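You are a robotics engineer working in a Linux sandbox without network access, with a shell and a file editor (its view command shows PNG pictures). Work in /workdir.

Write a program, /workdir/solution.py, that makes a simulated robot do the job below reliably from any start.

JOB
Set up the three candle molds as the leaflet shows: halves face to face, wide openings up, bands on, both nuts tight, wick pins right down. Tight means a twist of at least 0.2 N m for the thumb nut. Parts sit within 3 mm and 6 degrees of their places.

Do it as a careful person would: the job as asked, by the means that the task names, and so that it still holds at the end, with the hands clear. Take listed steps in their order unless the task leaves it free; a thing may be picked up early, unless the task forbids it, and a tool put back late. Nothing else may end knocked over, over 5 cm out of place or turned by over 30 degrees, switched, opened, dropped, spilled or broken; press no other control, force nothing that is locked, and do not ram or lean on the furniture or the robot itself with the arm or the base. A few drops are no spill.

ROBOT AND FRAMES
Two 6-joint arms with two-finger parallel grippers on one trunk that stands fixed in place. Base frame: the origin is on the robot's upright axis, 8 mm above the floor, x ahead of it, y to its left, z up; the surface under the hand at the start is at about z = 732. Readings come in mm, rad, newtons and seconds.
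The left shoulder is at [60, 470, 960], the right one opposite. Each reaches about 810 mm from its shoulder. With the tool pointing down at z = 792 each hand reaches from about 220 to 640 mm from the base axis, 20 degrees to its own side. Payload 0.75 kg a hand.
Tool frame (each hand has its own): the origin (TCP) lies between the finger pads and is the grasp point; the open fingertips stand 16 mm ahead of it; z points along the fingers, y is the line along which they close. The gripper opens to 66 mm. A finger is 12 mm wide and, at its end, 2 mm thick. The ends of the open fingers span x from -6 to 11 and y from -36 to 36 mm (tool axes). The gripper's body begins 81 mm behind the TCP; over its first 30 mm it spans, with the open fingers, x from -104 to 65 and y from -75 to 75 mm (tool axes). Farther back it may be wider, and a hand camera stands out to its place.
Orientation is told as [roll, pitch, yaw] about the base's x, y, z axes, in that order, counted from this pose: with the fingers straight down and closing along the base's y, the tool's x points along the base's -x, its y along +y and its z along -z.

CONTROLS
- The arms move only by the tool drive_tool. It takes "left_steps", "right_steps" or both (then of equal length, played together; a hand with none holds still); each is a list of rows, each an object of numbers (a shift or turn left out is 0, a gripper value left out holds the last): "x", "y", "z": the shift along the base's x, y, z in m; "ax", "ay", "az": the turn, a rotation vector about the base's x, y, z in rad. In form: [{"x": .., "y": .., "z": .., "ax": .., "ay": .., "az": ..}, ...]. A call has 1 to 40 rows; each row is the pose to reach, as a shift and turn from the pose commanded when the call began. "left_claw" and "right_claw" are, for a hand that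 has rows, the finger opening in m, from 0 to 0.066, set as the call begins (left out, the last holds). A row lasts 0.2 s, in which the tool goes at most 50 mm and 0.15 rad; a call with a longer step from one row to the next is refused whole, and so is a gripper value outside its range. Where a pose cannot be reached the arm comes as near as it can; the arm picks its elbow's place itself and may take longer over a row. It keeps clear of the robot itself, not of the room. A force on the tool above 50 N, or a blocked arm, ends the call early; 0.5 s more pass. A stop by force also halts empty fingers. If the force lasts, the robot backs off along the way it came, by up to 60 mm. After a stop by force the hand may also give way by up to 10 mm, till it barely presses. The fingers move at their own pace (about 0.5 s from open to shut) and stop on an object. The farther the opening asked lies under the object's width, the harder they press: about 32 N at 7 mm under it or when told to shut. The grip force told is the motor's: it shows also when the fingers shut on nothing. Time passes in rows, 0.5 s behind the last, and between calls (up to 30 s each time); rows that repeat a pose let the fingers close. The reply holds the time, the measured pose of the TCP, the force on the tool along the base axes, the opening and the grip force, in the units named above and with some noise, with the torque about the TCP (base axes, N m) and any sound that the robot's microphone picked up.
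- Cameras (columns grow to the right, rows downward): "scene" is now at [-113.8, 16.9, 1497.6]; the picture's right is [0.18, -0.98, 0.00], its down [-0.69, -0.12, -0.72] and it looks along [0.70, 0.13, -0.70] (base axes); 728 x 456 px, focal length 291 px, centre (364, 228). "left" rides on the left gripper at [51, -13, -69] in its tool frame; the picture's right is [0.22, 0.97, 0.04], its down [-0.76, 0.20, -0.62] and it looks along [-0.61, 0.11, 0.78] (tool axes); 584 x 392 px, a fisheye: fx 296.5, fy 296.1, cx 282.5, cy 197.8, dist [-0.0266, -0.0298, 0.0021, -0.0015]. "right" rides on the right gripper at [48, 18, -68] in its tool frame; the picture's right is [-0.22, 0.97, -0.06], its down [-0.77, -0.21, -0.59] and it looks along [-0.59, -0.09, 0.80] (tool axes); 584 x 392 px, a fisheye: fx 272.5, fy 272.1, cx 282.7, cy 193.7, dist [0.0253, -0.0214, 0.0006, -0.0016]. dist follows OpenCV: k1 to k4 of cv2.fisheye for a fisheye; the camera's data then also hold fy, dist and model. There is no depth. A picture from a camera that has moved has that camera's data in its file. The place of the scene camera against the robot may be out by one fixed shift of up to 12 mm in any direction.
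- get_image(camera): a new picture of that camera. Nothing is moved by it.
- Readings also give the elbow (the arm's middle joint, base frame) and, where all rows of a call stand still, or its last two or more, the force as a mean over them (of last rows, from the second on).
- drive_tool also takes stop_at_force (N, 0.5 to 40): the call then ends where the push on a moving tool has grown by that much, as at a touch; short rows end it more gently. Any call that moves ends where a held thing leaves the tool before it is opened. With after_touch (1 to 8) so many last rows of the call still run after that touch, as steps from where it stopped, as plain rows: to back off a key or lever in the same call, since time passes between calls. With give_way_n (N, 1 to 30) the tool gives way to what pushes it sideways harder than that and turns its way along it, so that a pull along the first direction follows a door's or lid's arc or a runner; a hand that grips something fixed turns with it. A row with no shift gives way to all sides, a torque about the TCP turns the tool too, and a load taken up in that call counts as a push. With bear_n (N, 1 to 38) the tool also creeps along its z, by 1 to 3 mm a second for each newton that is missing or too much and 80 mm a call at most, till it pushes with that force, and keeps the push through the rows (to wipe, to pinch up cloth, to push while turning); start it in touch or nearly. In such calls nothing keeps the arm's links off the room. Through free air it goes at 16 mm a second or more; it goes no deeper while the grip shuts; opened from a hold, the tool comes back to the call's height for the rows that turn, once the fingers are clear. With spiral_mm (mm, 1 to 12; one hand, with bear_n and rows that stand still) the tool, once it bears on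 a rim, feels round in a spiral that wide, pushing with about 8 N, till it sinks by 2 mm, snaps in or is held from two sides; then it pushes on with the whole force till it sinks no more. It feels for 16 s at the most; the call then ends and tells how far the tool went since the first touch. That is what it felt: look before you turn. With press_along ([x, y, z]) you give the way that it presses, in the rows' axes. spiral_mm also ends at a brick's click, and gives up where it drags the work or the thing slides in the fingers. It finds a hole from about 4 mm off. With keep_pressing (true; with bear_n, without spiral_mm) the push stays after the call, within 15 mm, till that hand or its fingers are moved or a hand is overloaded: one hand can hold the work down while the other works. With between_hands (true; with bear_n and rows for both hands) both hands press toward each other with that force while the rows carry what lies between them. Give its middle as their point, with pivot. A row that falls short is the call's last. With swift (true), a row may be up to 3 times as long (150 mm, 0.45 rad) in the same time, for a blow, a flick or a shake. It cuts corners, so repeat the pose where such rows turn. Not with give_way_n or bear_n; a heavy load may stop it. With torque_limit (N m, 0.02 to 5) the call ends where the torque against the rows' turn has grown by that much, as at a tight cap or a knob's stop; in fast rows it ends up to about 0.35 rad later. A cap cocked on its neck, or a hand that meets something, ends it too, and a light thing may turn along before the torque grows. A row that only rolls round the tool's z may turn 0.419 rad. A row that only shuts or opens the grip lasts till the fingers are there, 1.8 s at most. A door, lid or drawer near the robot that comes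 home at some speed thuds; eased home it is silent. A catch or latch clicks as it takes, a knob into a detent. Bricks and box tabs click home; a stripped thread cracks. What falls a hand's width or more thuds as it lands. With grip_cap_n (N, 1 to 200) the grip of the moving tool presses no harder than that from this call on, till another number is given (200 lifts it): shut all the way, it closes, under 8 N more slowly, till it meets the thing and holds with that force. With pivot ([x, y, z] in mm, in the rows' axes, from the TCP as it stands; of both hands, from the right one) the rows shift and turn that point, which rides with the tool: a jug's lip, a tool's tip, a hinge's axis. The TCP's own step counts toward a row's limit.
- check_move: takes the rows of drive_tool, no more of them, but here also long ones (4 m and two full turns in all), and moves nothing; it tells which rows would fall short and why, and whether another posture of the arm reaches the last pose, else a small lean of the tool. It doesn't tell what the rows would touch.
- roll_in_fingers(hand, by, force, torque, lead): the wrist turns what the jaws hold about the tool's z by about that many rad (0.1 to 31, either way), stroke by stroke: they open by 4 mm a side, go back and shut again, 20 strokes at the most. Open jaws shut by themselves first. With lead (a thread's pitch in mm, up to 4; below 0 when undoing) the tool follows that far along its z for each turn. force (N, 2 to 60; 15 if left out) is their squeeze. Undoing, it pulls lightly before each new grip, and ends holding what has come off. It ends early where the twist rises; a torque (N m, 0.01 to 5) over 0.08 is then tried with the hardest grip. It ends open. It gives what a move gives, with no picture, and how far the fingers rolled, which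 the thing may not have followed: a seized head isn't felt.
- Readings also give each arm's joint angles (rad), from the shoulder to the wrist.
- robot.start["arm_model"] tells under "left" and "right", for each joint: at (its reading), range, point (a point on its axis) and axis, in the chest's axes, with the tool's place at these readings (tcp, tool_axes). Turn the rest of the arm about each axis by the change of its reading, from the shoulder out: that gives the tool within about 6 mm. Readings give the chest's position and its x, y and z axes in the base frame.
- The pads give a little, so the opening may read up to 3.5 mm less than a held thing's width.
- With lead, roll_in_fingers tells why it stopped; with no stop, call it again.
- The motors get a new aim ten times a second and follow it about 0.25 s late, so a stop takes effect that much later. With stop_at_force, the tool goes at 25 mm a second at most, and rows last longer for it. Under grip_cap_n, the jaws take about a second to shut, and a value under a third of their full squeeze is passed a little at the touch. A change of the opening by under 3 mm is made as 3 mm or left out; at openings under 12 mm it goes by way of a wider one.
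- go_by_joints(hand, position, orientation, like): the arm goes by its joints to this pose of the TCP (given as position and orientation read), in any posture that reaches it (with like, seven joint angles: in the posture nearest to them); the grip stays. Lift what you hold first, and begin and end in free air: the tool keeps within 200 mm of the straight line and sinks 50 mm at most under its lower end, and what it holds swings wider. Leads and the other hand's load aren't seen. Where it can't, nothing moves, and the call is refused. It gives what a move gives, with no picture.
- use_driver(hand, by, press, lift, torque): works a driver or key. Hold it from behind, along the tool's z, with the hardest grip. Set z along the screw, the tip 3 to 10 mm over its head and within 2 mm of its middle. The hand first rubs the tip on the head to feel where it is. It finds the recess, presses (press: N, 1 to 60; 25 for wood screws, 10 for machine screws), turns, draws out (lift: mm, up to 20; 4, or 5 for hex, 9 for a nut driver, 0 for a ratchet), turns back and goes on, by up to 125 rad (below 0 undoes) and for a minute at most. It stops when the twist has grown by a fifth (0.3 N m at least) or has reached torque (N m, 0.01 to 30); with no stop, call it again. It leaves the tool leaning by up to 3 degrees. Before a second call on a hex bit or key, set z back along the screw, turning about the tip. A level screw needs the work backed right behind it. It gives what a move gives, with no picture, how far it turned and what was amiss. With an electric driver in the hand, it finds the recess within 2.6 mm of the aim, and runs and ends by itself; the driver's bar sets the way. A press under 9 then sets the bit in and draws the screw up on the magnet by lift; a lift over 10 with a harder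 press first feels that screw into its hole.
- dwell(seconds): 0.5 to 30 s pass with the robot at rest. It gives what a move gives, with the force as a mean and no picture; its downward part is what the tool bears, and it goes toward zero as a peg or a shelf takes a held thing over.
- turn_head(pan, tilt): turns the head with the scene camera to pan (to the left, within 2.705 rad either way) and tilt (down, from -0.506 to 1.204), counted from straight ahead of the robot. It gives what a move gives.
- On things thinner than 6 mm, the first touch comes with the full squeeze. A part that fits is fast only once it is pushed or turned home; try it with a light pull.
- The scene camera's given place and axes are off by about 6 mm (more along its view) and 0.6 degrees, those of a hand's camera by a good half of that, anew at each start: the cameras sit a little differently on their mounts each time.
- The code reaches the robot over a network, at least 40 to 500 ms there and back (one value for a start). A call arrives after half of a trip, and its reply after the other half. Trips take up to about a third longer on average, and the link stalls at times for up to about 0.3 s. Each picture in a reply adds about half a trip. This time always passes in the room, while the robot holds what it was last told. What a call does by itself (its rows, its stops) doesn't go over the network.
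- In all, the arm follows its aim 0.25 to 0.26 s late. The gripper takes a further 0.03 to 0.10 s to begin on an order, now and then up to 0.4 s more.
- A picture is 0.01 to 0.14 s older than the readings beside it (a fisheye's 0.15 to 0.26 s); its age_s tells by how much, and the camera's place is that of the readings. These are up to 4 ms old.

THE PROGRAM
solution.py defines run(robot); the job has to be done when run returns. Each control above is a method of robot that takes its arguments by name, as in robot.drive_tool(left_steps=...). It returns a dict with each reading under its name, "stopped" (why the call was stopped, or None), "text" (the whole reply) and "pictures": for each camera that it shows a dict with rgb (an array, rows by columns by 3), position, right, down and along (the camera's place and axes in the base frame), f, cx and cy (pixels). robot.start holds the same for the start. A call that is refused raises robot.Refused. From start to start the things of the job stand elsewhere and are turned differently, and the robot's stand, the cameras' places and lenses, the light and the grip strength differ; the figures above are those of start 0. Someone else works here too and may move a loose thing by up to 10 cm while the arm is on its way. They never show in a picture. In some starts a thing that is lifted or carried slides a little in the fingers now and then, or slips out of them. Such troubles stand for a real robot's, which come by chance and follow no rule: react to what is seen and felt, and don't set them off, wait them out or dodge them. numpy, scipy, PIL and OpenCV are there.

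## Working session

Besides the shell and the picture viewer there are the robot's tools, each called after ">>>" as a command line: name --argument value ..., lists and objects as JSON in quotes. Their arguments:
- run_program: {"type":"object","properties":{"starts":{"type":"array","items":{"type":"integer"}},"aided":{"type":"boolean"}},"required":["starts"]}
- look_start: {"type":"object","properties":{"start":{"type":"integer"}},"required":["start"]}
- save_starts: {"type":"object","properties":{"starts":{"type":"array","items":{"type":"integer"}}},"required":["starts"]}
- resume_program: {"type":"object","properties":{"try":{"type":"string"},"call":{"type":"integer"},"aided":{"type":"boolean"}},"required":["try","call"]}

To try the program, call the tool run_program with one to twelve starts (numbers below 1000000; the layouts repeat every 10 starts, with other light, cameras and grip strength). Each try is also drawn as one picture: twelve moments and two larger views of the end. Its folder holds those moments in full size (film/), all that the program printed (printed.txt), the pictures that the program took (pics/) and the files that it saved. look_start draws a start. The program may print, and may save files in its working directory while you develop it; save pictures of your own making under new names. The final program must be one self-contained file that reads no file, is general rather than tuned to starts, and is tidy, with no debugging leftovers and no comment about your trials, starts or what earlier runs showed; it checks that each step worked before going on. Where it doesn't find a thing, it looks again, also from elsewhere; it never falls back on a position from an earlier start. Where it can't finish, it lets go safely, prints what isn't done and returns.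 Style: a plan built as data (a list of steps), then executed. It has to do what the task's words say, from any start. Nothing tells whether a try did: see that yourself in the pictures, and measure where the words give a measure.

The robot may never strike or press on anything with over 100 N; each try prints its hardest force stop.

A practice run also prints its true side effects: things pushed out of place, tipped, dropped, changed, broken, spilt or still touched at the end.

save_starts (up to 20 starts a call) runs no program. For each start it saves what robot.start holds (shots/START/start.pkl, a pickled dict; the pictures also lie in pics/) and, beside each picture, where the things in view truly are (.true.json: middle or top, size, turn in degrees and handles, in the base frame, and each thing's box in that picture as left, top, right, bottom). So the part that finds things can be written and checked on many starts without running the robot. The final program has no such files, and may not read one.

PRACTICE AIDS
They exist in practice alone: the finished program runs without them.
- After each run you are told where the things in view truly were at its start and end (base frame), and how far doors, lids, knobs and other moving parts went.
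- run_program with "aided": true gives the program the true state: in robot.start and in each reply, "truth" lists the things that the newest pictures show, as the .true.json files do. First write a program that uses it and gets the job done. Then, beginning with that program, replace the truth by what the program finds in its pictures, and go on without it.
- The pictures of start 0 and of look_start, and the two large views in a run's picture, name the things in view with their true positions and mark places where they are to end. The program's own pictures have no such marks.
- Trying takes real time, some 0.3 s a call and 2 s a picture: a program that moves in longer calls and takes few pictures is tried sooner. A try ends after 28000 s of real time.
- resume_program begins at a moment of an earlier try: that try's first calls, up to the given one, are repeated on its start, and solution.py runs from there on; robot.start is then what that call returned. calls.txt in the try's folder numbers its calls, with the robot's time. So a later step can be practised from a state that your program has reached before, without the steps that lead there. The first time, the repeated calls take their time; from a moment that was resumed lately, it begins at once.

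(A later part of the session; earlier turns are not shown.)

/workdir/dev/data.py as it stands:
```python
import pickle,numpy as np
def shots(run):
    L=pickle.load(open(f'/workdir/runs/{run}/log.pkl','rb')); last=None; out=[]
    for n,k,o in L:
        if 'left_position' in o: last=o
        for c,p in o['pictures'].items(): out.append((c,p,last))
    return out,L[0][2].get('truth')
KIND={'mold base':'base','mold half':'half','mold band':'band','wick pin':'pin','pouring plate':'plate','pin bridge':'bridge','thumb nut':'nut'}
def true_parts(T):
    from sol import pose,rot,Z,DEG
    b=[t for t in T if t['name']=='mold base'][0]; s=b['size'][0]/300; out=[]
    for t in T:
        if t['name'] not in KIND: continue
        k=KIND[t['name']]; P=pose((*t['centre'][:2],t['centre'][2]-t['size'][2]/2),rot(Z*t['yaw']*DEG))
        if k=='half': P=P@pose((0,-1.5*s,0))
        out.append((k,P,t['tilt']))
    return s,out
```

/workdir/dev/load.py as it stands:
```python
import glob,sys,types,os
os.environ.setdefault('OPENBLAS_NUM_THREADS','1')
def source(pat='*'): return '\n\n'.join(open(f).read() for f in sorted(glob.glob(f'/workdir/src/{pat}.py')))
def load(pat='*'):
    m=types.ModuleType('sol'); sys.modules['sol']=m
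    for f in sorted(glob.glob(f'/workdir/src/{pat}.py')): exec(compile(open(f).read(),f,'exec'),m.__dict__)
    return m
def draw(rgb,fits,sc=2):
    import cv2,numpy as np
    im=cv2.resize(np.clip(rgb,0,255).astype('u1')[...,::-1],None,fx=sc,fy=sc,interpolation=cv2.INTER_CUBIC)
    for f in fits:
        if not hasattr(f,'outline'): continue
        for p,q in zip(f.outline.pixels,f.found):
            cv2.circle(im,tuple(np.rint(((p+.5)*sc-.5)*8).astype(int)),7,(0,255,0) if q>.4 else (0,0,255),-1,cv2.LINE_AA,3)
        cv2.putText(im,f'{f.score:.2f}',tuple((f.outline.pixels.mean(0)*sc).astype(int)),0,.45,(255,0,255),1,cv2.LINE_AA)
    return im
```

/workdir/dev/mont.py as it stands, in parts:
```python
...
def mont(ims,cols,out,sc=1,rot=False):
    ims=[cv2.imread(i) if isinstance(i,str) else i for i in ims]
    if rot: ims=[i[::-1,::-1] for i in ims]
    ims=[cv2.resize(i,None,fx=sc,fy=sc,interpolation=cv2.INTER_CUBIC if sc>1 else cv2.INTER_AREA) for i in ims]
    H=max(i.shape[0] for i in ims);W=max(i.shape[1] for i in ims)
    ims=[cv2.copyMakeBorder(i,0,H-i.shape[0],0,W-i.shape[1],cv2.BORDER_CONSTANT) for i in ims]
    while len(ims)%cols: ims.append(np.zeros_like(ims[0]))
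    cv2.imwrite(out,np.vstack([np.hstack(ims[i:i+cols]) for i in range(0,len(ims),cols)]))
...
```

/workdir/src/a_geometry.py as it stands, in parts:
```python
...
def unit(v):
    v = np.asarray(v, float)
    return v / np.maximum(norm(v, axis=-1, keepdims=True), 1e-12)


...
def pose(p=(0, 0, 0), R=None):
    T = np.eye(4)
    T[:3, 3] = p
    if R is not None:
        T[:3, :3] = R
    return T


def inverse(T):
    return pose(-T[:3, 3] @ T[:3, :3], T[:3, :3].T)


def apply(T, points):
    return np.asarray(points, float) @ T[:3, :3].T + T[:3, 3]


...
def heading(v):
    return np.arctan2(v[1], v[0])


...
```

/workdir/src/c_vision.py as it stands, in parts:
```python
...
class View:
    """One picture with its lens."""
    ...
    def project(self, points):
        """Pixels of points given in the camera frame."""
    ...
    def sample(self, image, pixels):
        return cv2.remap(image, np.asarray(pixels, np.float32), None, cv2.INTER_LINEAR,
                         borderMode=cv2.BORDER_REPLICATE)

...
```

```bash
cd /workdir && python3 -c "
import pickle,numpy as np
import cv2
R=pickle.load(open('runs/006_start0/rec.pkl','rb'))
try:
    import matplotlib; print('mpl ok')
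except Exception as e: print(e)
print(len(R))
q0=R[0][2]['left'][0]
for tag,t,d in R[:41]:
    c,q,w=d['left']; c2,q2,_=d['right']; print(tag,round((c-q0)[0]*1e3),' '.join(f'{x:5.1f}' for x in (q-q0)*1e3),'|',' '.join(f'{x:5.1f}' for x in (q2-R[0][2]['right'][0])*1e3))
"; python3 -c "
import pickle
for s in range(0,20,3):
    d=pickle.load(open(f'/workdir/shots/{s}/start.pkl','rb')); print([d[k] for k in ('left_position','left_orientation','right_position','right_orientation')])
"
```

```text
No module named 'matplotlib'
40
go 0   3.7  14.9  -8.0   3.8   9.4   2.6 |  -0.6   1.4  -2.5   9.3  15.9  -9.2
step 0   3.7  14.9  -8.0   3.8   9.4   2.6 |  -3.5  -1.3   1.8  12.9   9.5 -13.0
step 4   3.7  13.4  -0.4   6.0   6.7   1.9 |  -3.1   0.3   4.4  19.1  11.4 -12.7
step 8   5.9  13.4   2.6   5.3  11.5   4.4 |   0.3   0.4   3.6  18.9  16.2  -9.1
step 12  10.9  14.1  10.3   6.3  10.9   9.2 |   0.9  -1.1  10.9  27.8  16.8  -1.9
step 16  13.6  13.6  11.5  11.0  17.1  12.7 |   7.5  -0.5  15.4  27.9  20.8   2.7
step 20  18.4  13.5  19.7  18.1  16.7  15.4 |  10.0  -0.1  18.0  34.0  26.8   5.2
step 24  24.1  12.6  23.5  19.7  17.0  29.7 |  15.9   2.2  23.7  34.0  25.8  13.0
step 28  27.1  16.5  27.7  21.7  23.0  30.3 |  17.7   6.4  27.7  41.2  34.7  14.5
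step 30  27.3  17.6  30.0  32.5  25.0  30.3 |  20.9   7.4  31.4  40.7  35.1  19.7
step 26  26.6  17.5  30.2  28.3  28.6  24.1 |  20.4   8.6  30.7  41.2  36.6  19.0
step 22  26.0  17.5  28.8  22.1  26.0  23.3 |  18.6   7.5  31.7  39.8  35.1   9.0
step 18  23.0  17.5  24.9  19.6  23.6  21.9 |  17.3   8.6  29.4  32.6  32.6   8.0
step 14  17.6  17.5  20.3  16.8  20.6  16.2 |  11.1   7.8  25.9  31.7  25.8   2.2
step 10  12.6  18.1  19.5  13.5   9.7  14.8 |   6.0   7.7  19.8  31.7  24.0  -2.7
step 6   8.4  12.4  18.0  12.3   4.9   9.8 |   3.6   7.6  12.4  22.1  22.0  -2.4
step 2   7.6  13.4  10.5   3.1   5.9   3.9 |  -4.0   4.7  10.1  21.6  17.1 -10.8
step -2   2.2   8.7   6.3   2.2   2.7  -1.4 |  -5.6   0.3   9.5  13.1  11.4 -12.2
step -6  -4.2   5.7   0.8   2.2  -1.5  -7.9 | -11.7  -3.7   4.6  13.6   7.0 -16.5
step -10  -9.1  -2.9   0.4  -5.0 -12.5 -10.5 | -12.0  -6.9   1.1   5.3   2.9 -19.7
step -14  -9.5  -3.4  -5.4 -13.1 -11.2 -12.5 | -17.9 -10.1  -4.9   5.5   2.0 -25.7
step -18 -15.5  -7.3  -8.4 -13.5 -13.6 -18.3 | -19.0 -15.0  -7.9  -2.5  -1.1 -27.7
step -22 -18.8 -12.4 -10.0 -18.2 -21.9 -19.9 | -28.3 -19.3 -10.3   0.1  -6.9 -39.5
step -26 -24.3 -12.0 -19.9 -17.7 -19.5 -25.5 | -27.0 -23.4 -13.8  -9.8 -14.0 -36.1
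step -30 -29.5 -17.9 -22.8 -23.4 -28.7 -30.6 | -36.4 -26.0 -19.1  -8.8 -17.5 -48.1
step -26 -28.8 -18.5 -22.6 -24.9 -29.8 -29.4 | -36.2 -25.8 -19.7  -8.8 -17.0 -47.9
step -22 -24.1 -18.6 -23.2 -22.6 -21.8 -23.6 | -30.7 -25.2 -20.7  -8.4 -12.7 -42.6
step -18 -20.0 -18.0 -21.1 -22.2 -20.9 -19.7 | -28.5 -25.7 -19.9  -2.5  -8.8 -34.5
step -14 -16.9 -18.8 -12.5 -16.0 -19.3 -16.6 | -21.5 -25.8 -16.6  -1.5  -5.1 -27.9
step -10 -14.5 -18.8 -11.6 -10.2 -15.8 -16.0 | -20.0 -26.1 -14.0   4.6  -5.3 -25.5
step -6  -9.4 -17.0  -7.6  -8.4 -10.8 -11.6 | -12.5 -25.3  -8.1   5.4  -1.0 -17.3
step -2  -1.6 -13.4  -5.3  -8.0  -6.1  -6.1 | -11.6 -23.6   0.4  11.3  -0.1 -15.3
step 2   2.4  -7.7  -0.9  -3.7  -0.6   4.6 |  -4.0 -18.2   4.3  14.5   5.3  -9.3
step 6   2.6  -4.9   3.4   7.4   4.3   5.4 |  -1.2 -11.8   5.8  18.6  14.9  -8.4
hold 6   2.8  -5.0   3.9   7.4   3.9   5.5 |  -1.3 -10.7   4.8  19.0  16.8  -8.7
hold 6   2.8  -5.0   3.9   7.4   3.9   5.5 |  -1.3 -10.7   4.8  19.0  16.8  -8.7
hold 6   2.8  -5.0   3.9   7.4   3.9   5.5 |  -1.3 -10.7   4.8  19.0  16.8  -8.7
off 40  42.3  26.0  34.7  32.6  37.6  44.4 |  29.3  19.0  38.3  48.8  42.7  24.0
dith0.02,2 0   1.3   3.2   1.6   1.5  -0.6   2.8 |  -3.8  -4.4   2.5  14.1  11.7  -8.9
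off -40 -40.1 -25.4 -31.9 -34.1 -33.4 -40.6 | -43.7 -38.5 -26.6 -21.5 -27.2 -50.9
[[364.7, 203.4, 1004.4], [0.011, 0.01, -0.003], [335.9, -105.9, 1014.3], [-0.012, 0.009, 0.005]]
[[333.5, 114.8, 994.9], [0.014, 0.011, -0.003], [301.5, -183.4, 1078.1], [-0.011, 0.011, 0.004]]
[[334.3, 251.2, 1051.8], [0.012, 0.01, -0.002], [350.3, -36.4, 1002.5], [-0.016, 0.011, 0.005]]
[[268.1, 108.8, 1060.7], [0.014, 0.009, -0.003], [312.0, -165.5, 1095.5], [-0.012, 0.009, 0.004]]
[[280.7, 68.2, 1063.5], [0.014, 0.007, -0.004], [304.1, -179.3, 1063.4], [-0.014, 0.008, 0.003]]
[[338.0, 101.6, 1016.8], [0.014, 0.009, -0.004], [362.3, -205.9, 1031.5], [-0.009, 0.014, 0.004]]
[[315.7, 158.8, 1093.1], [0.014, 0.01, -0.002], [319.6, -147.3, 1025.8], [-0.01, 0.012, 0.004]]
```

```bash
cd /workdir && python3 -c "
import pickle,numpy as np
R=pickle.load(open('runs/006_start0/rec.pkl','rb'))
L=pickle.load(open('runs/006_start0/log.pkl','rb'))[1:]
q0=R[0][2]['right'][0]
for (tag,t,d),(n,k,o) in list(zip(R,L))[:26]:
    c,q,w=d['right']; j=np.delete(o['right_joint angles'],2); print(round((c-q0)[0]*1e3),' '.join(f'{x:5.1f}' for x in (q-q0)*1e3),'|',' '.join(f'{x:5.1f}' for x in (j-q0)*1e3),o['right_elbow'])
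print(L[3][2]['text'])
"
```

```text
0  -0.6   1.4  -2.5   9.3  15.9  -9.2 |  -1.0   1.7  -2.2  10.0  15.9 -11.0 [148.2, -451.9, 1252.0]
0  -3.5  -1.3   1.8  12.9   9.5 -13.0 |  -2.0  -0.3   0.8  12.0  10.9 -13.0 [146.9, -451.9, 1253.0]
4  -3.1   0.3   4.4  19.1  11.4 -12.7 |  -2.0  -0.3   4.8  19.0  10.9 -13.0 [146.9, -451.9, 1253.0]
8   0.3   0.4   3.6  18.9  16.2  -9.1 |  -1.0  -0.3   4.8  19.0  14.9  -9.0 [146.9, -451.9, 1253.0]
12   0.9  -1.1  10.9  27.8  16.8  -1.9 |   1.0  -0.3   9.8  26.0  17.9  -2.0 [146.9, -451.9, 1253.0]
16   7.5  -0.5  15.4  27.9  20.8   2.7 |   8.0  -0.3  14.8  26.0  21.9   3.0 [146.9, -450.9, 1252.9]
20  10.0  -0.1  18.0  34.0  26.8   5.2 |  10.0  -0.3  16.8  35.0  28.9   5.0 [146.9, -450.9, 1252.9]
24  15.9   2.2  23.7  34.0  25.8  13.0 |  15.0   1.7  23.8  35.0  28.9  12.0 [148.1, -450.9, 1252.0]
28  17.7   6.4  27.7  41.2  34.7  14.5 |  17.0   6.7  26.8  42.0  35.9  13.0 [149.1, -450.1, 1251.9]
30  20.9   7.4  31.4  40.7  35.1  19.7 |  20.0   8.7  30.8  42.0  35.9  19.0 [149.1, -450.1, 1251.9]
26  20.4   8.6  30.7  41.2  36.6  19.0 |  20.0   8.7  30.8  42.0  36.9  19.0 [149.1, -450.1, 1251.9]
22  18.6   7.5  31.7  39.8  35.1   9.0 |  19.0   8.7  30.8  40.0  35.9   8.0 [149.1, -450.1, 1251.9]
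18  17.3   8.6  29.4  32.6  32.6   8.0 |  17.0   8.7  28.8  31.0  31.9   6.0 [149.1, -450.1, 1251.9]
14  11.1   7.8  25.9  31.7  25.8   2.2 |  12.0   8.7  25.8  31.0  26.9   1.0 [148.9, -451.1, 1251.9]
10   6.0   7.7  19.8  31.7  24.0  -2.7 |   6.0   8.7  18.8  31.0  24.9  -2.0 [148.9, -451.1, 1251.9]
6   3.6   7.6  12.4  22.1  22.0  -2.4 |   3.0   8.7  11.8  23.0  24.9  -4.0 [148.9, -451.1, 1251.9]
2  -4.0   4.7  10.1  21.6  17.1 -10.8 |  -4.0   5.7   9.8  23.0  17.9 -13.0 [149.1, -452.0, 1252.0]
-2  -5.6   0.3   9.5  13.1  11.4 -12.2 |  -6.0  -0.3   9.8  14.0  10.9 -13.0 [147.1, -452.0, 1252.9]
-6 -11.7  -3.7   4.6  13.6   7.0 -16.5 | -13.0  -3.3   4.8  14.0   8.9 -18.0 [146.0, -452.9, 1253.1]
-10 -12.0  -6.9   1.1   5.3   2.9 -19.7 | -13.0  -6.3   0.8   5.0   3.9 -21.0 [144.9, -452.9, 1253.0]
-14 -17.9 -10.1  -4.9   5.5   2.0 -25.7 | -18.0 -10.3  -4.2   5.0   1.9 -27.0 [145.0, -453.9, 1252.8]
-18 -19.0 -15.0  -7.9  -2.5  -1.1 -27.7 | -20.0 -15.3  -8.2  -2.0  -1.1 -28.0 [143.1, -455.0, 1254.1]
-22 -28.3 -19.3 -10.3   0.1  -6.9 -39.5 | -27.0 -20.3  -9.2  -2.0  -6.1 -37.0 [141.8, -455.0, 1254.0]
-26 -27.0 -23.4 -13.8  -9.8 -14.0 -36.1 | -28.0 -22.3 -15.2  -9.0 -11.1 -39.0 [141.0, -455.9, 1254.9]
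-30 -36.4 -26.0 -19.1  -8.8 -17.5 -48.1 | -35.0 -26.3 -20.2  -9.0 -15.1 -48.0 [139.9, -456.0, 1255.1]
-26 -36.2 -25.8 -19.7  -8.8 -17.0 -47.9 | -35.0 -26.3 -20.2  -9.0 -15.1 -48.0 [139.9, -456.0, 1255.1]
clock: 8.8
left_position: [330.1, 204.5, 954.2]
left_orientation: [0.023, 0.016, 0.0]
left_ft_force: [0.7, -0.3, -0.5]
left_ft_torque: [-0.05, -0.05, 0.0]
left_gripper_width: 66.0
left_grip_force: 0.2
left_joint angles: [0.778, 0.136, 0.0, 1.758, -0.005, 1.276, 0.78]
left_elbow: [131.0, 400.1, 1249.1]
right_position: [394.9, -397.6, 899.0]
right_orientation: [0.012, 0.023, 0.0]
right_ft_force: [1.8, 0.7, 0.5]
right_ft_torque: [0.01, -0.06, 0.01]
right_gripper_width: 66.0
right_grip_force: 0.0
right_joint angles: [0.202, 0.099, 0.0, 2.011, 0.019, 1.051, 0.194]
right_elbow: [146.9, -451.9, 1253.0]
left joints allow a turn about the tool's z of: [3.84, -2.269]
right joints allow a turn about the tool's z of: [2.793, -3.142]
chest position: [-0.0, -0.1, 960.0]
chest axes: [[1.0, 0.0, 0.0], [0.0, 1.0, 0.0], [0.0, 0.0, 1.0]]
head pan, tilt: [0.18, 0.773]
```

```bash
cd /workdir && cat > dev/top.py <<'E'
import sys; sys.path.insert(0,'dev')
from load import *; m=load(); from sol import *
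from data import *; from mont import mont
ims=[]
for st in range(10):
    S,T=shots(f'005_start{st}'); s,parts=true_parts(T); z=[P for k,P,_ in parts if k=='base'][0][2,3]
    sc=[p for c,p,r in S if c=='scene']; v=View(sc[int(sys.argv[1])])
    xs=np.arange(860,140,-2.); ys=np.arange(680,-560,-2.); G=np.stack([*np.meshgrid(xs,ys,indexing='ij'),np.full((len(xs),len(ys)),z)],-1)
    im=np.clip(v.sample(v.rgb,v.project(apply(inverse(v.given),G))),0,255).astype('u1')[...,::-1].copy()
    px=lambda x,y:(int((680-y)/2),int((860-x)/2))
    for y in(470,-470): cv2.circle(im,px(60,y),570//2,(0,255,255),1)
    for x in range(200,900,100): cv2.line(im,px(x,680),px(x,660),(0,0,255),1); cv2.circle(im,px(x,0),1,(0,0,255),-1)
    cv2.putText(im,str(st),(10,20),0,.7,(0,0,255),2); ims.append(im)
    print(st,round(s,2),[(k,P[:2,3].round(),round(heading(P[:3,0])/DEG)%180) for k,P,_ in parts if k in('base','plate','bridge')])
mont(ims,3,'v/a.png')
E
python3 dev/top.py 1
```

```text
0 0.96 [('base', array([582.,  75.]), 88), ('plate', array([440.,  36.]), 85), ('bridge', array([372.,  61.]), 84)]
1 1.0 [('base', array([636.,  99.]), 89), ('plate', array([479., 130.]), 70), ('bridge', array([420., 158.]), 63)]
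2 1.02 [('base', array([549.,  -9.]), 94), ('plate', array([456.,  26.]), 105), ('bridge', array([ 364., -127.]), 80)]
3 1.02 [('base', array([568.,  20.]), 94), ('plate', array([490., -15.]), 98), ('bridge', array([327., 113.]), 80)]
4 1.0 [('base', array([533., 200.]), 96), ('plate', array([417., 182.]), 75), ('bridge', array([296.,  60.]), 109)]
5 0.94 [('base', array([546.,  66.]), 87), ('plate', array([462.,  55.]), 89), ('bridge', array([317.,  20.]), 95)]
6 1.01 [('base', array([579., 121.]), 76), ('plate', array([451., 104.]), 106), ('bridge', array([349.,  27.]), 82)]
7 1.07 [('base', array([592., 153.]), 79), ('plate', array([472., 160.]), 92), ('bridge', array([400., 128.]), 100)]
8 1.03 [('base', array([635.,  86.]), 90), ('plate', array([485.,  82.]), 97), ('bridge', array([364., -50.]), 94)]
9 0.99 [('base', array([578.,  53.]), 89), ('plate', array([482.,  22.]), 94), ('bridge', array([392.,  42.]), 98)]
```

View /workdir/v/a.png

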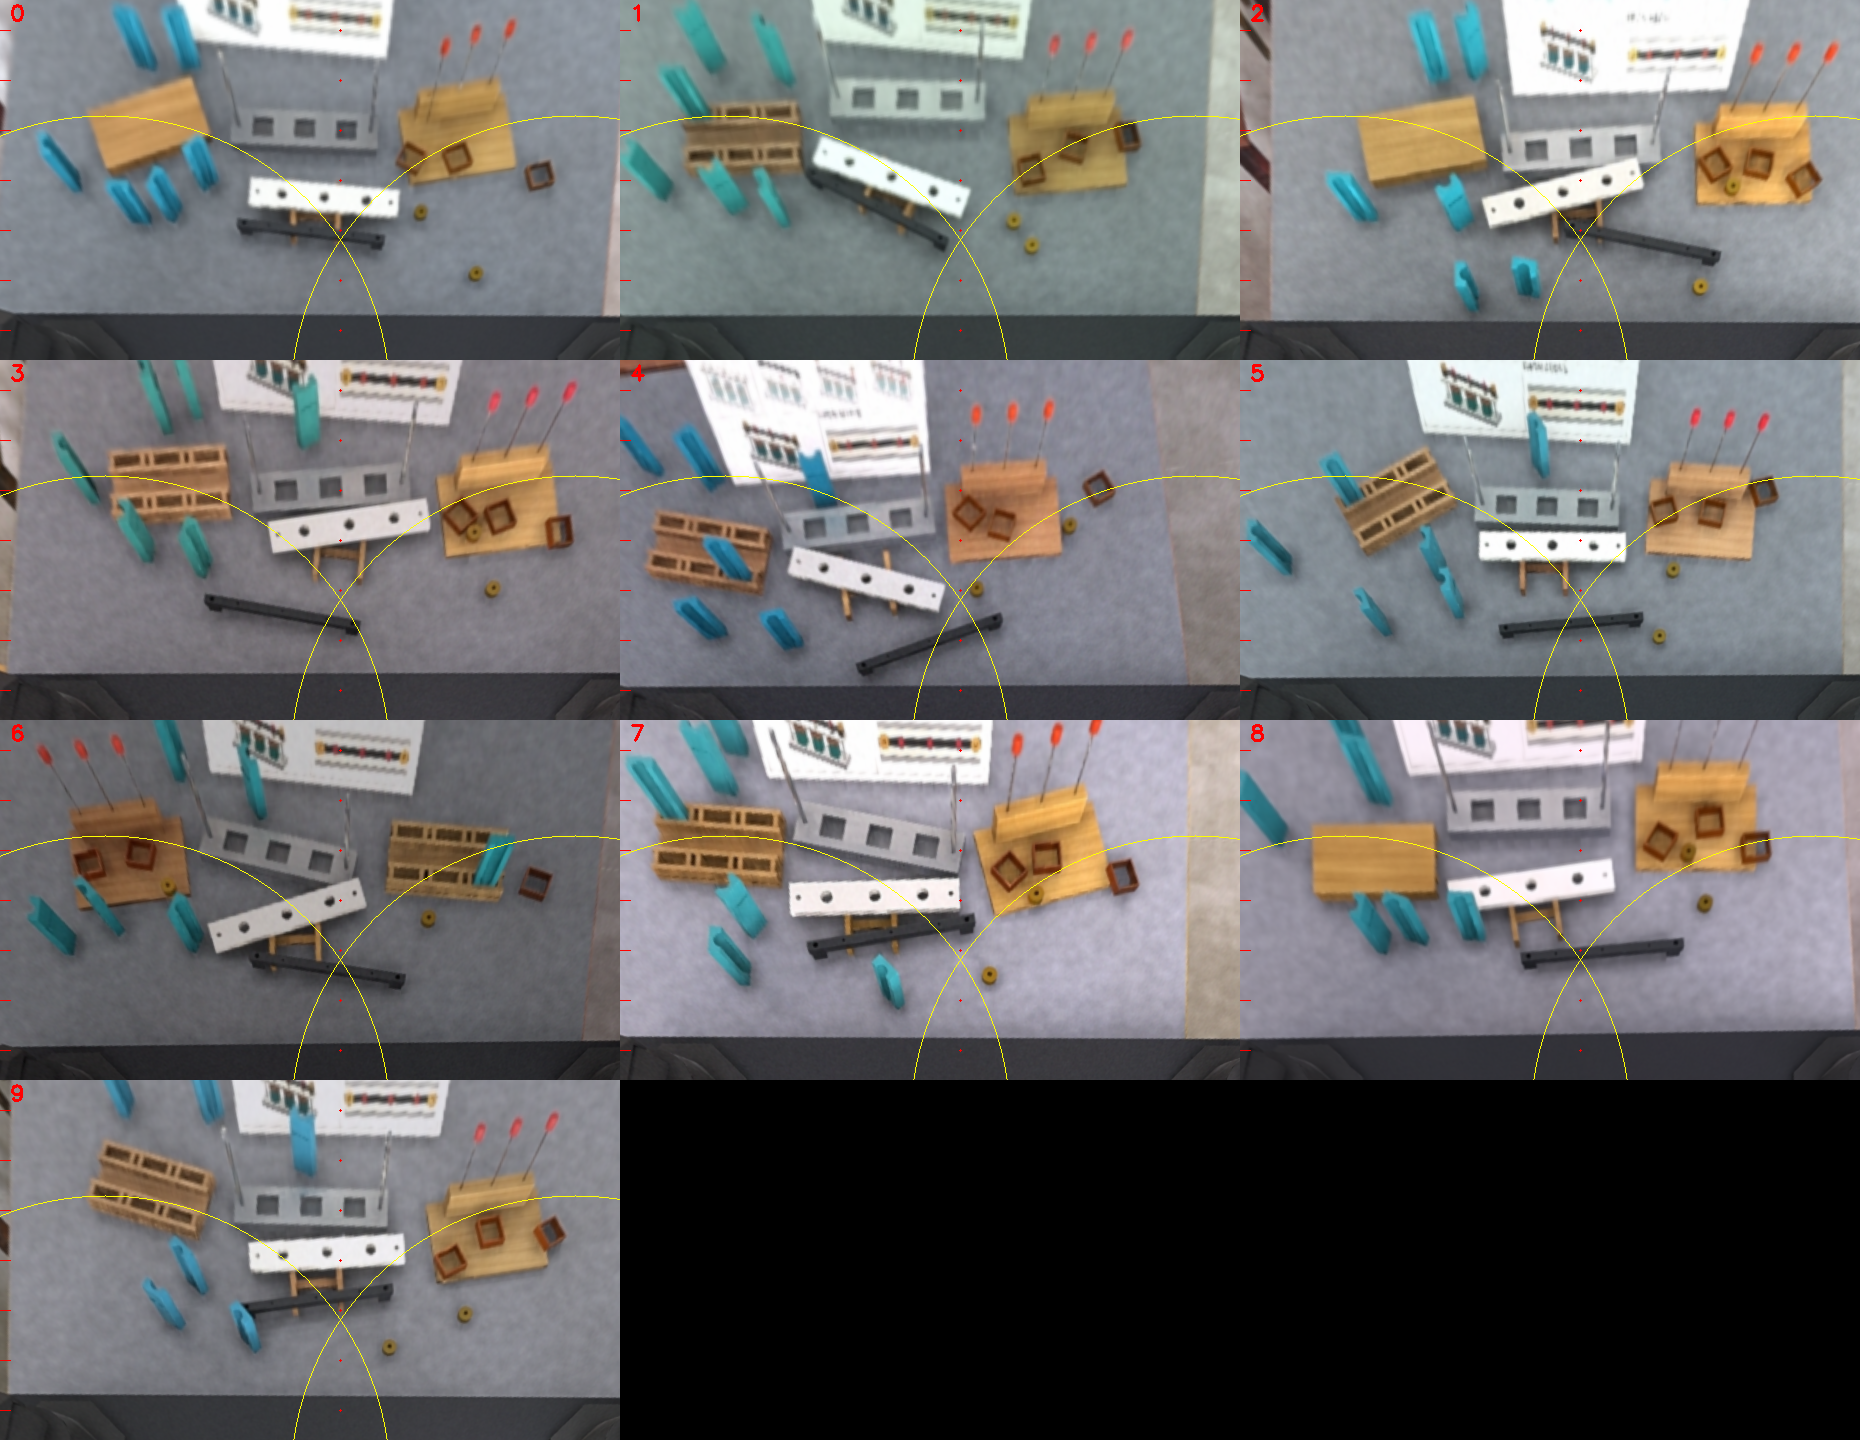

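```bash
cd /workdir && mkdir -p old && cp -r src old/src1 && python3 - <<'E'
import pickle
d=pickle.load(open('shots/0/start.pkl','rb')); print(d['arm_model']); print({k:(v if k!='rgb' else v.shape) for k,v in d['pictures']['left'].items()}); print(d.keys())
E
cat > src/b_shapes.py <<'E'
# --------------------------------------------------------------------------
# Shapes of the parts and of the hand
# --------------------------------------------------------------------------

# Sizes hold for a kit whose base is 300 long; the kit's scale is measured.
# A part's origin is the middle of its underside, its x the long way.
SOCKETS, STUDS = (-85, 0, 85), (-135, 135)
SOCKET_FLOOR, BASE_TOP, STUD_TOP = 10, 20, 148
LEDGE = 66

PLAIN, BLUE, BROWN, BRASS, RED, WHITE, BLACK, HOLLOW, STEEL = range(9)


class Solid:
    """A convex body, as its corners and its bounding planes."""

    def __init__(self, corners, planes=None):
        self.corners = np.array(corners, float)
        self.planes = np.unique(ConvexHull(self.corners).equations.round(5), axis=0) if planes is None else planes
        self.centre = self.corners.mean(0)
        self.radius = norm(self.corners - self.centre, axis=1).max()

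    def placed(self, T, scale=1.0):
        normals = self.planes[:, :3] @ T[:3, :3].T
        return Solid(apply(T, scale * self.corners), np.c_[normals, scale * self.planes[:, 3] - normals @ T[:3, 3]])

    def distance(self, points):
        """Roughly how far each point lies outside."""
        return (self.planes[:, :3] @ points.T + self.planes[:, 3:]).max(0)


def block(low, high):
    return Solid(list(itertools.product(*zip(low, high))))


class Shape:
    """A part's outline, as points along its edges, and the solids that it is made of.

    Each point has the edge's direction, the normals of the two faces that meet there,
    a signed radius where it stands for the side of a cylinder, its length of edge and its look.
    """

    def __init__(self, look, step):
        self.look, self.step = look, step
        self.rows, self.solids = [], []

    def edge(self, p, q, first, second, look=None, radius=0.0):
        p, q = np.array(p, float), np.array(q, float)
        count = max(2, round(norm(q - p) / self.step))
        for t in (np.arange(count) + 0.5) / count:
            self.rows.append(np.r_[p + t * (q - p), unit(q - p), first, second, radius,
                                   norm(q - p) / count, self.look if look is None else look])

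    def frame(self, low, high, z, up, out=1, look=None):
        (x0, y0), (x1, y1) = low[:2], high[:2]
        self.edge((x0, y0, z), (x1, y0, z), up * Z, -out * Y, look)
        self.edge((x0, y1, z), (x1, y1, z), up * Z, out * Y, look)
        self.edge((x0, y0, z), (x0, y1, z), up * Z, -out * X, look)
        self.edge((x1, y0, z), (x1, y1, z), up * Z, out * X, look)

    def box(self, low, high, solid=True):
        self.frame(low, high, low[2], -1)
        self.frame(low, high, high[2], 1)
        for (x, sx), (y, sy) in itertools.product(((low[0], -1), (high[0], 1)), ((low[1], -1), (high[1], 1))):
            self.edge((x, y, low[2]), (x, y, high[2]), sx * X, sy * Y)
        if solid:
            self.solids.append(block(low, high))

    def rim(self, centre, radius, up, out=1, look=None, arc=2 * np.pi):
        count = max(10, round(arc * radius / self.step))
        for a in (np.arange(count) + 0.5) / count * arc:
            radial = np.array([np.cos(a), np.sin(a), 0])
            self.rows.append(np.r_[centre + radius * radial, np.cross(Z, radial), up * Z, out * radial, 0,
                                   arc * radius / count, self.look if look is None else look])

    def rod(self, x, z0, z1, radius, look=None):
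        for side in (-1, 1):
            self.edge((x, 0, z0), (x, 0, z1), 0 * Z, 0 * Z, look, side * radius)
        self.solids.append(Solid([(x + radius * np.cos(a), radius * np.sin(a), z)
                                  for a in np.arange(10) * np.pi / 5 for z in (z0, z1)]))

    def erase(self, where):
        self.rows = [row for row in self.rows if not where(*row[:3])]

    def scaled(self, scale=1.0):
        """The finished shape at that scale."""
        self.rows = rows = np.asarray(self.rows)
        shape = Shape(self.look, self.step)
        shape.along, shape.first, shape.second = (rows[:, i:i + 3] for i in (3, 6, 9))
        shape.points, shape.radius, shape.length = scale * rows[:, :3], scale * rows[:, 12], scale * rows[:, 13]
        shape.looks = rows[:, 14].astype(int)
        shape.solids = [solid.placed(np.eye(4), scale) for solid in self.solids]
        shape.corners = np.vstack([solid.corners for solid in shape.solids] or [shape.points])
        shape.low, shape.high = shape.corners.min(0), shape.corners.max(0)
        shape.middle = (shape.low + shape.high) / 2
        return shape


def base_shape():
    shape = Shape(PLAIN, 5)
    shape.box((-150, -36, 0), (150, 36, BASE_TOP))
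    shape.erase(lambda x, y, z: z == 0)
    for x in SOCKETS:
        shape.frame((x - 21.6, -19.6), (x + 21.6, 19.6), BASE_TOP, 1, -1, HOLLOW)
    for x in STUDS:
        shape.rod(x, BASE_TOP, STUD_TOP, 4, STEEL)
    return shape


def half_shape():
    """The groove faces -y; the ledge for the band is on the back."""
    shape = Shape(BLUE, 3)
    shape.box((-21, -9.5, 0), (21, 9.5, 90))
    shape.erase(lambda x, y, z: z > 89 and y < 0 and abs(x) < 11.5)
    shape.rim((0, -9.5, 90), 11, 1, -1, HOLLOW, np.pi)
    for x in (-11, 11):
        shape.edge((x, -9.5, 30), (x, -9.5, 89), -Y, -Y, PLAIN)
    shape.solids.append(block((-16, 9.5, LEDGE - 4), (16, 12.5, LEDGE)))
    return shape


def band_shape():
    shape = Shape(BROWN, 4)
    shape.box((-24.7, -22.7, 0), (24.7, 22.7, 14), solid=False)
    shape.frame((-21.7, -19.7), (21.7, 19.7), 14, 1, -1)
    shape.frame((-21.7, -19.7), (21.7, 19.7), 0, -1, -1)
    for side in (-1, 1):
        shape.solids += [block((-24.7, side * 19.7, 0), (24.7, side * 22.7, 14)),
                         block((side * 21.7, -22.7, 0), (side * 24.7, 22.7, 14))]
    return shape


def plate_shape():
    shape = Shape(WHITE, 5)
    shape.box((-150, -26, 0), (150, 26, 8))
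    shape.step = 2.5
    for x in SOCKETS + STUDS:
        shape.rim((x, 0, 8), 4.4 if x in STUDS else 10.5, 1, -1, HOLLOW)
    return shape


def bridge_shape():
    shape = Shape(BLACK, 4)
    shape.box((-150, -8, 14), (150, 8, 26))
    for x in STUDS:
        shape.box((x - 12, -8, 0), (x + 12, 8, 14))
    shape.erase(lambda x, y, z: z == 14 and 122 < abs(x) < 149)
    for x in SOCKETS + STUDS:
        shape.rim((x, 0, 26), 4.4 if x in STUDS else 2.3, 1, -1, PLAIN)
    return shape


def nut_shape():
    shape = Shape(BRASS, 2.5)
    shape.rod(0, 3, 14, 14)
    shape.rim((0, 0, 3), 14, -1)
    shape.rim((0, 0, 14), 14, 1)
    shape.rim((0, 0, 14), 4, 1, -1, PLAIN)
    shape.solids.append(block((-5, -5, 0), (5, 5, 3)))
    return shape


def pin_shape():
    shape = Shape(RED, 2.5)
    shape.rod(0, 124, 138, 7.5)
    shape.rim((0, 0, 124), 7.5, -1)
    shape.rim((0, 0, 138), 7.5, 1)
    shape.rod(0, 0, 124, 1.5, STEEL)
    return shape


# One finger in the tool frame, y counted outward from the edge with which it grips.
TIP = np.array([3.2, 0.0, 15.25])
FINGER = (
    [(8.1, 0, 15.25), (-1.7, 0, 15.25), (8.1, 2.1, 15.25), (-1.7, 2.1, 15.25), (19.3, 5.5, -40), (19.3, 26.3, -40),
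     (-26.5, 6.9, -54), (-21.5, 26.3, -40), (-21, 7, -81), (-21, 27, -81), (21, 7, -81), (21, 27, -81)],
    [(x, y, z) for y in (6, 27) for x, z in ((19, -38), (26, -44), (28.5, -51), (26, -58), (19, -61))],
)
FINGERS = [(side, Solid(np.array(piece) * (1, side, 1))) for side in (-1, 1) for piece in FINGER]
HAND_BODY = [block((-35, -60, -200), (35, 60, -81)), block((-104, -30, -160), (0, 30, -81)),
             block((0, -35, -125), (68, 35, -62))]


def hand_solids(opening):
    return [solid.placed(pose(side * opening / 2 * Y)) for side, solid in FINGERS] + HAND_BODY


def fingers_shape(opening):
    """The edges of both fingers that a hand camera sees against the background."""
    shape = Shape(BLACK, 2.0)
    corners = np.array([(8.1, 0, 15.25), (-1.67, 0, 15.23), (-25.09, 6.52, -50),
                        (8.1, 2.11, 15.25), (16.21, 19.73, -25)])
    for side in (-1, 1):
        front, back, root, outer, flank = (corners + (0, opening / 2, 0)) * (1, side, 1)
        inward = unit((0, -side, -0.1))
        shape.edge(front, back, inward, Z)
        shape.edge(back, root, inward, unit((-1, 0, 0.35)))
        shape.edge(outer, flank, unit((1, 0, 0.2)), unit((0, side, 0.43)))
    return shape.scaled()
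E
```

```text
{'left': {'at': [0.71908, 0.17418, 0.0, 1.5338, -0.00087, 1.44932, 0.71541], 'range': [[-3.05433, 3.05433], [-1.81514, 1.22173], [0.0, 0.0], [0.03491, 3.10669], [-3.05433, 3.05433], [-1.8326, 2.19911], [-3.05433, 3.05433]], 'point': [[60.0, 470.0, -48.0], [60.0, 470.0, 0.0], [60.0, 470.0, 0.0], [143.2, 397.1, 285.1], [292.3, 266.7, 257.8], [366.9, 201.4, 244.1], [365.7, 202.6, 139.4]], 'axis': [[0.0, 0.0, -1.0], [0.6586, 0.7525, 0.0], [0.0, 0.0, 0.0], [0.6586, 0.7525, 0.0], [-0.7454, 0.6525, 0.1367], [0.6587, 0.7524, 0.0009], [0.0111, -0.011, 0.9999]], 'slides': [False, False, False, False, False, False, False], 'tcp': [364.7, 203.6, 44.4], 'tool_axes': [[-0.9999, 0.0029, 0.0104], [0.0031, 0.9999, 0.011], [-0.0104, 0.011, -0.9999]]}, 'right': {'at': [0.92258, 0.35535, 0.0, 1.23779, 0.00017, 1.56504, 0.91717], 'range': [[-3.05433, 3.05433], [-1.81514, 1.22173], [0.0, 0.0], [0.03491, 3.10669], [-3.05433, 3.05433], [-1.8326, 2.19911], [-3.05433, 3.05433]], 'point': [[60.0, -470.0, -48.1], [60.0, -470.0, 0.0], [60.0, -470.0, 0.0], [156.7, -342.3, 260.5], [277.4, -182.9, 256.1], [337.8, -103.2, 253.9], [336.7, -104.6, 149.1]], 'axis': [[0.0, 0.0, 1.0], [-0.7972, 0.6038, 0.0], [0.0, 0.0, 0.0], [-0.7972, 0.6038, 0.0], [0.6036, 0.797, -0.0223], [-0.7972, 0.6038, 0.0003], [-0.0102, -0.013, -0.9999]], 'slides': [False, False, False, False, False, False, False], 'tcp': [335.9, -105.8, 54.1], 'tool_axes': [[-0.9999, -0.0046, 0.0094], [-0.0047, 0.9999, -0.0129], [-0.0094, -0.013, -0.9999]]}}
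{'position': array([ 314. ,  191.5, 1073.8]), 'right': array([-0.2184,  0.9755, -0.0296]), 'down': array([0.7636, 0.1897, 0.6171]), 'along': array([ 0.6076,  0.1122, -0.7863]), 'f': 296.5, 'cx': 282.5, 'cy': 197.8, 'fy': 296.1, 'dist': array([-0.0266, -0.0298,  0.0021, -0.0015]), 'model': 'fisheye', 'age_s': 0.176, 'rgb': (392, 584, 3)}
dict_keys(['stopped', 'text', 'clock', 'left_position', 'left_orientation', 'left_ft_force', 'left_ft_torque', 'left_gripper_width', 'left_grip_force', 'left_joint angles', 'left_elbow', 'right_position', 'right_orientation', 'right_ft_force', 'right_ft_torque', 'right_gripper_width', 'right_grip_force', 'right_joint angles', 'right_elbow', 'chest position', 'chest axes', 'head pan, tilt', 'pictures', 'arm_model'])
```

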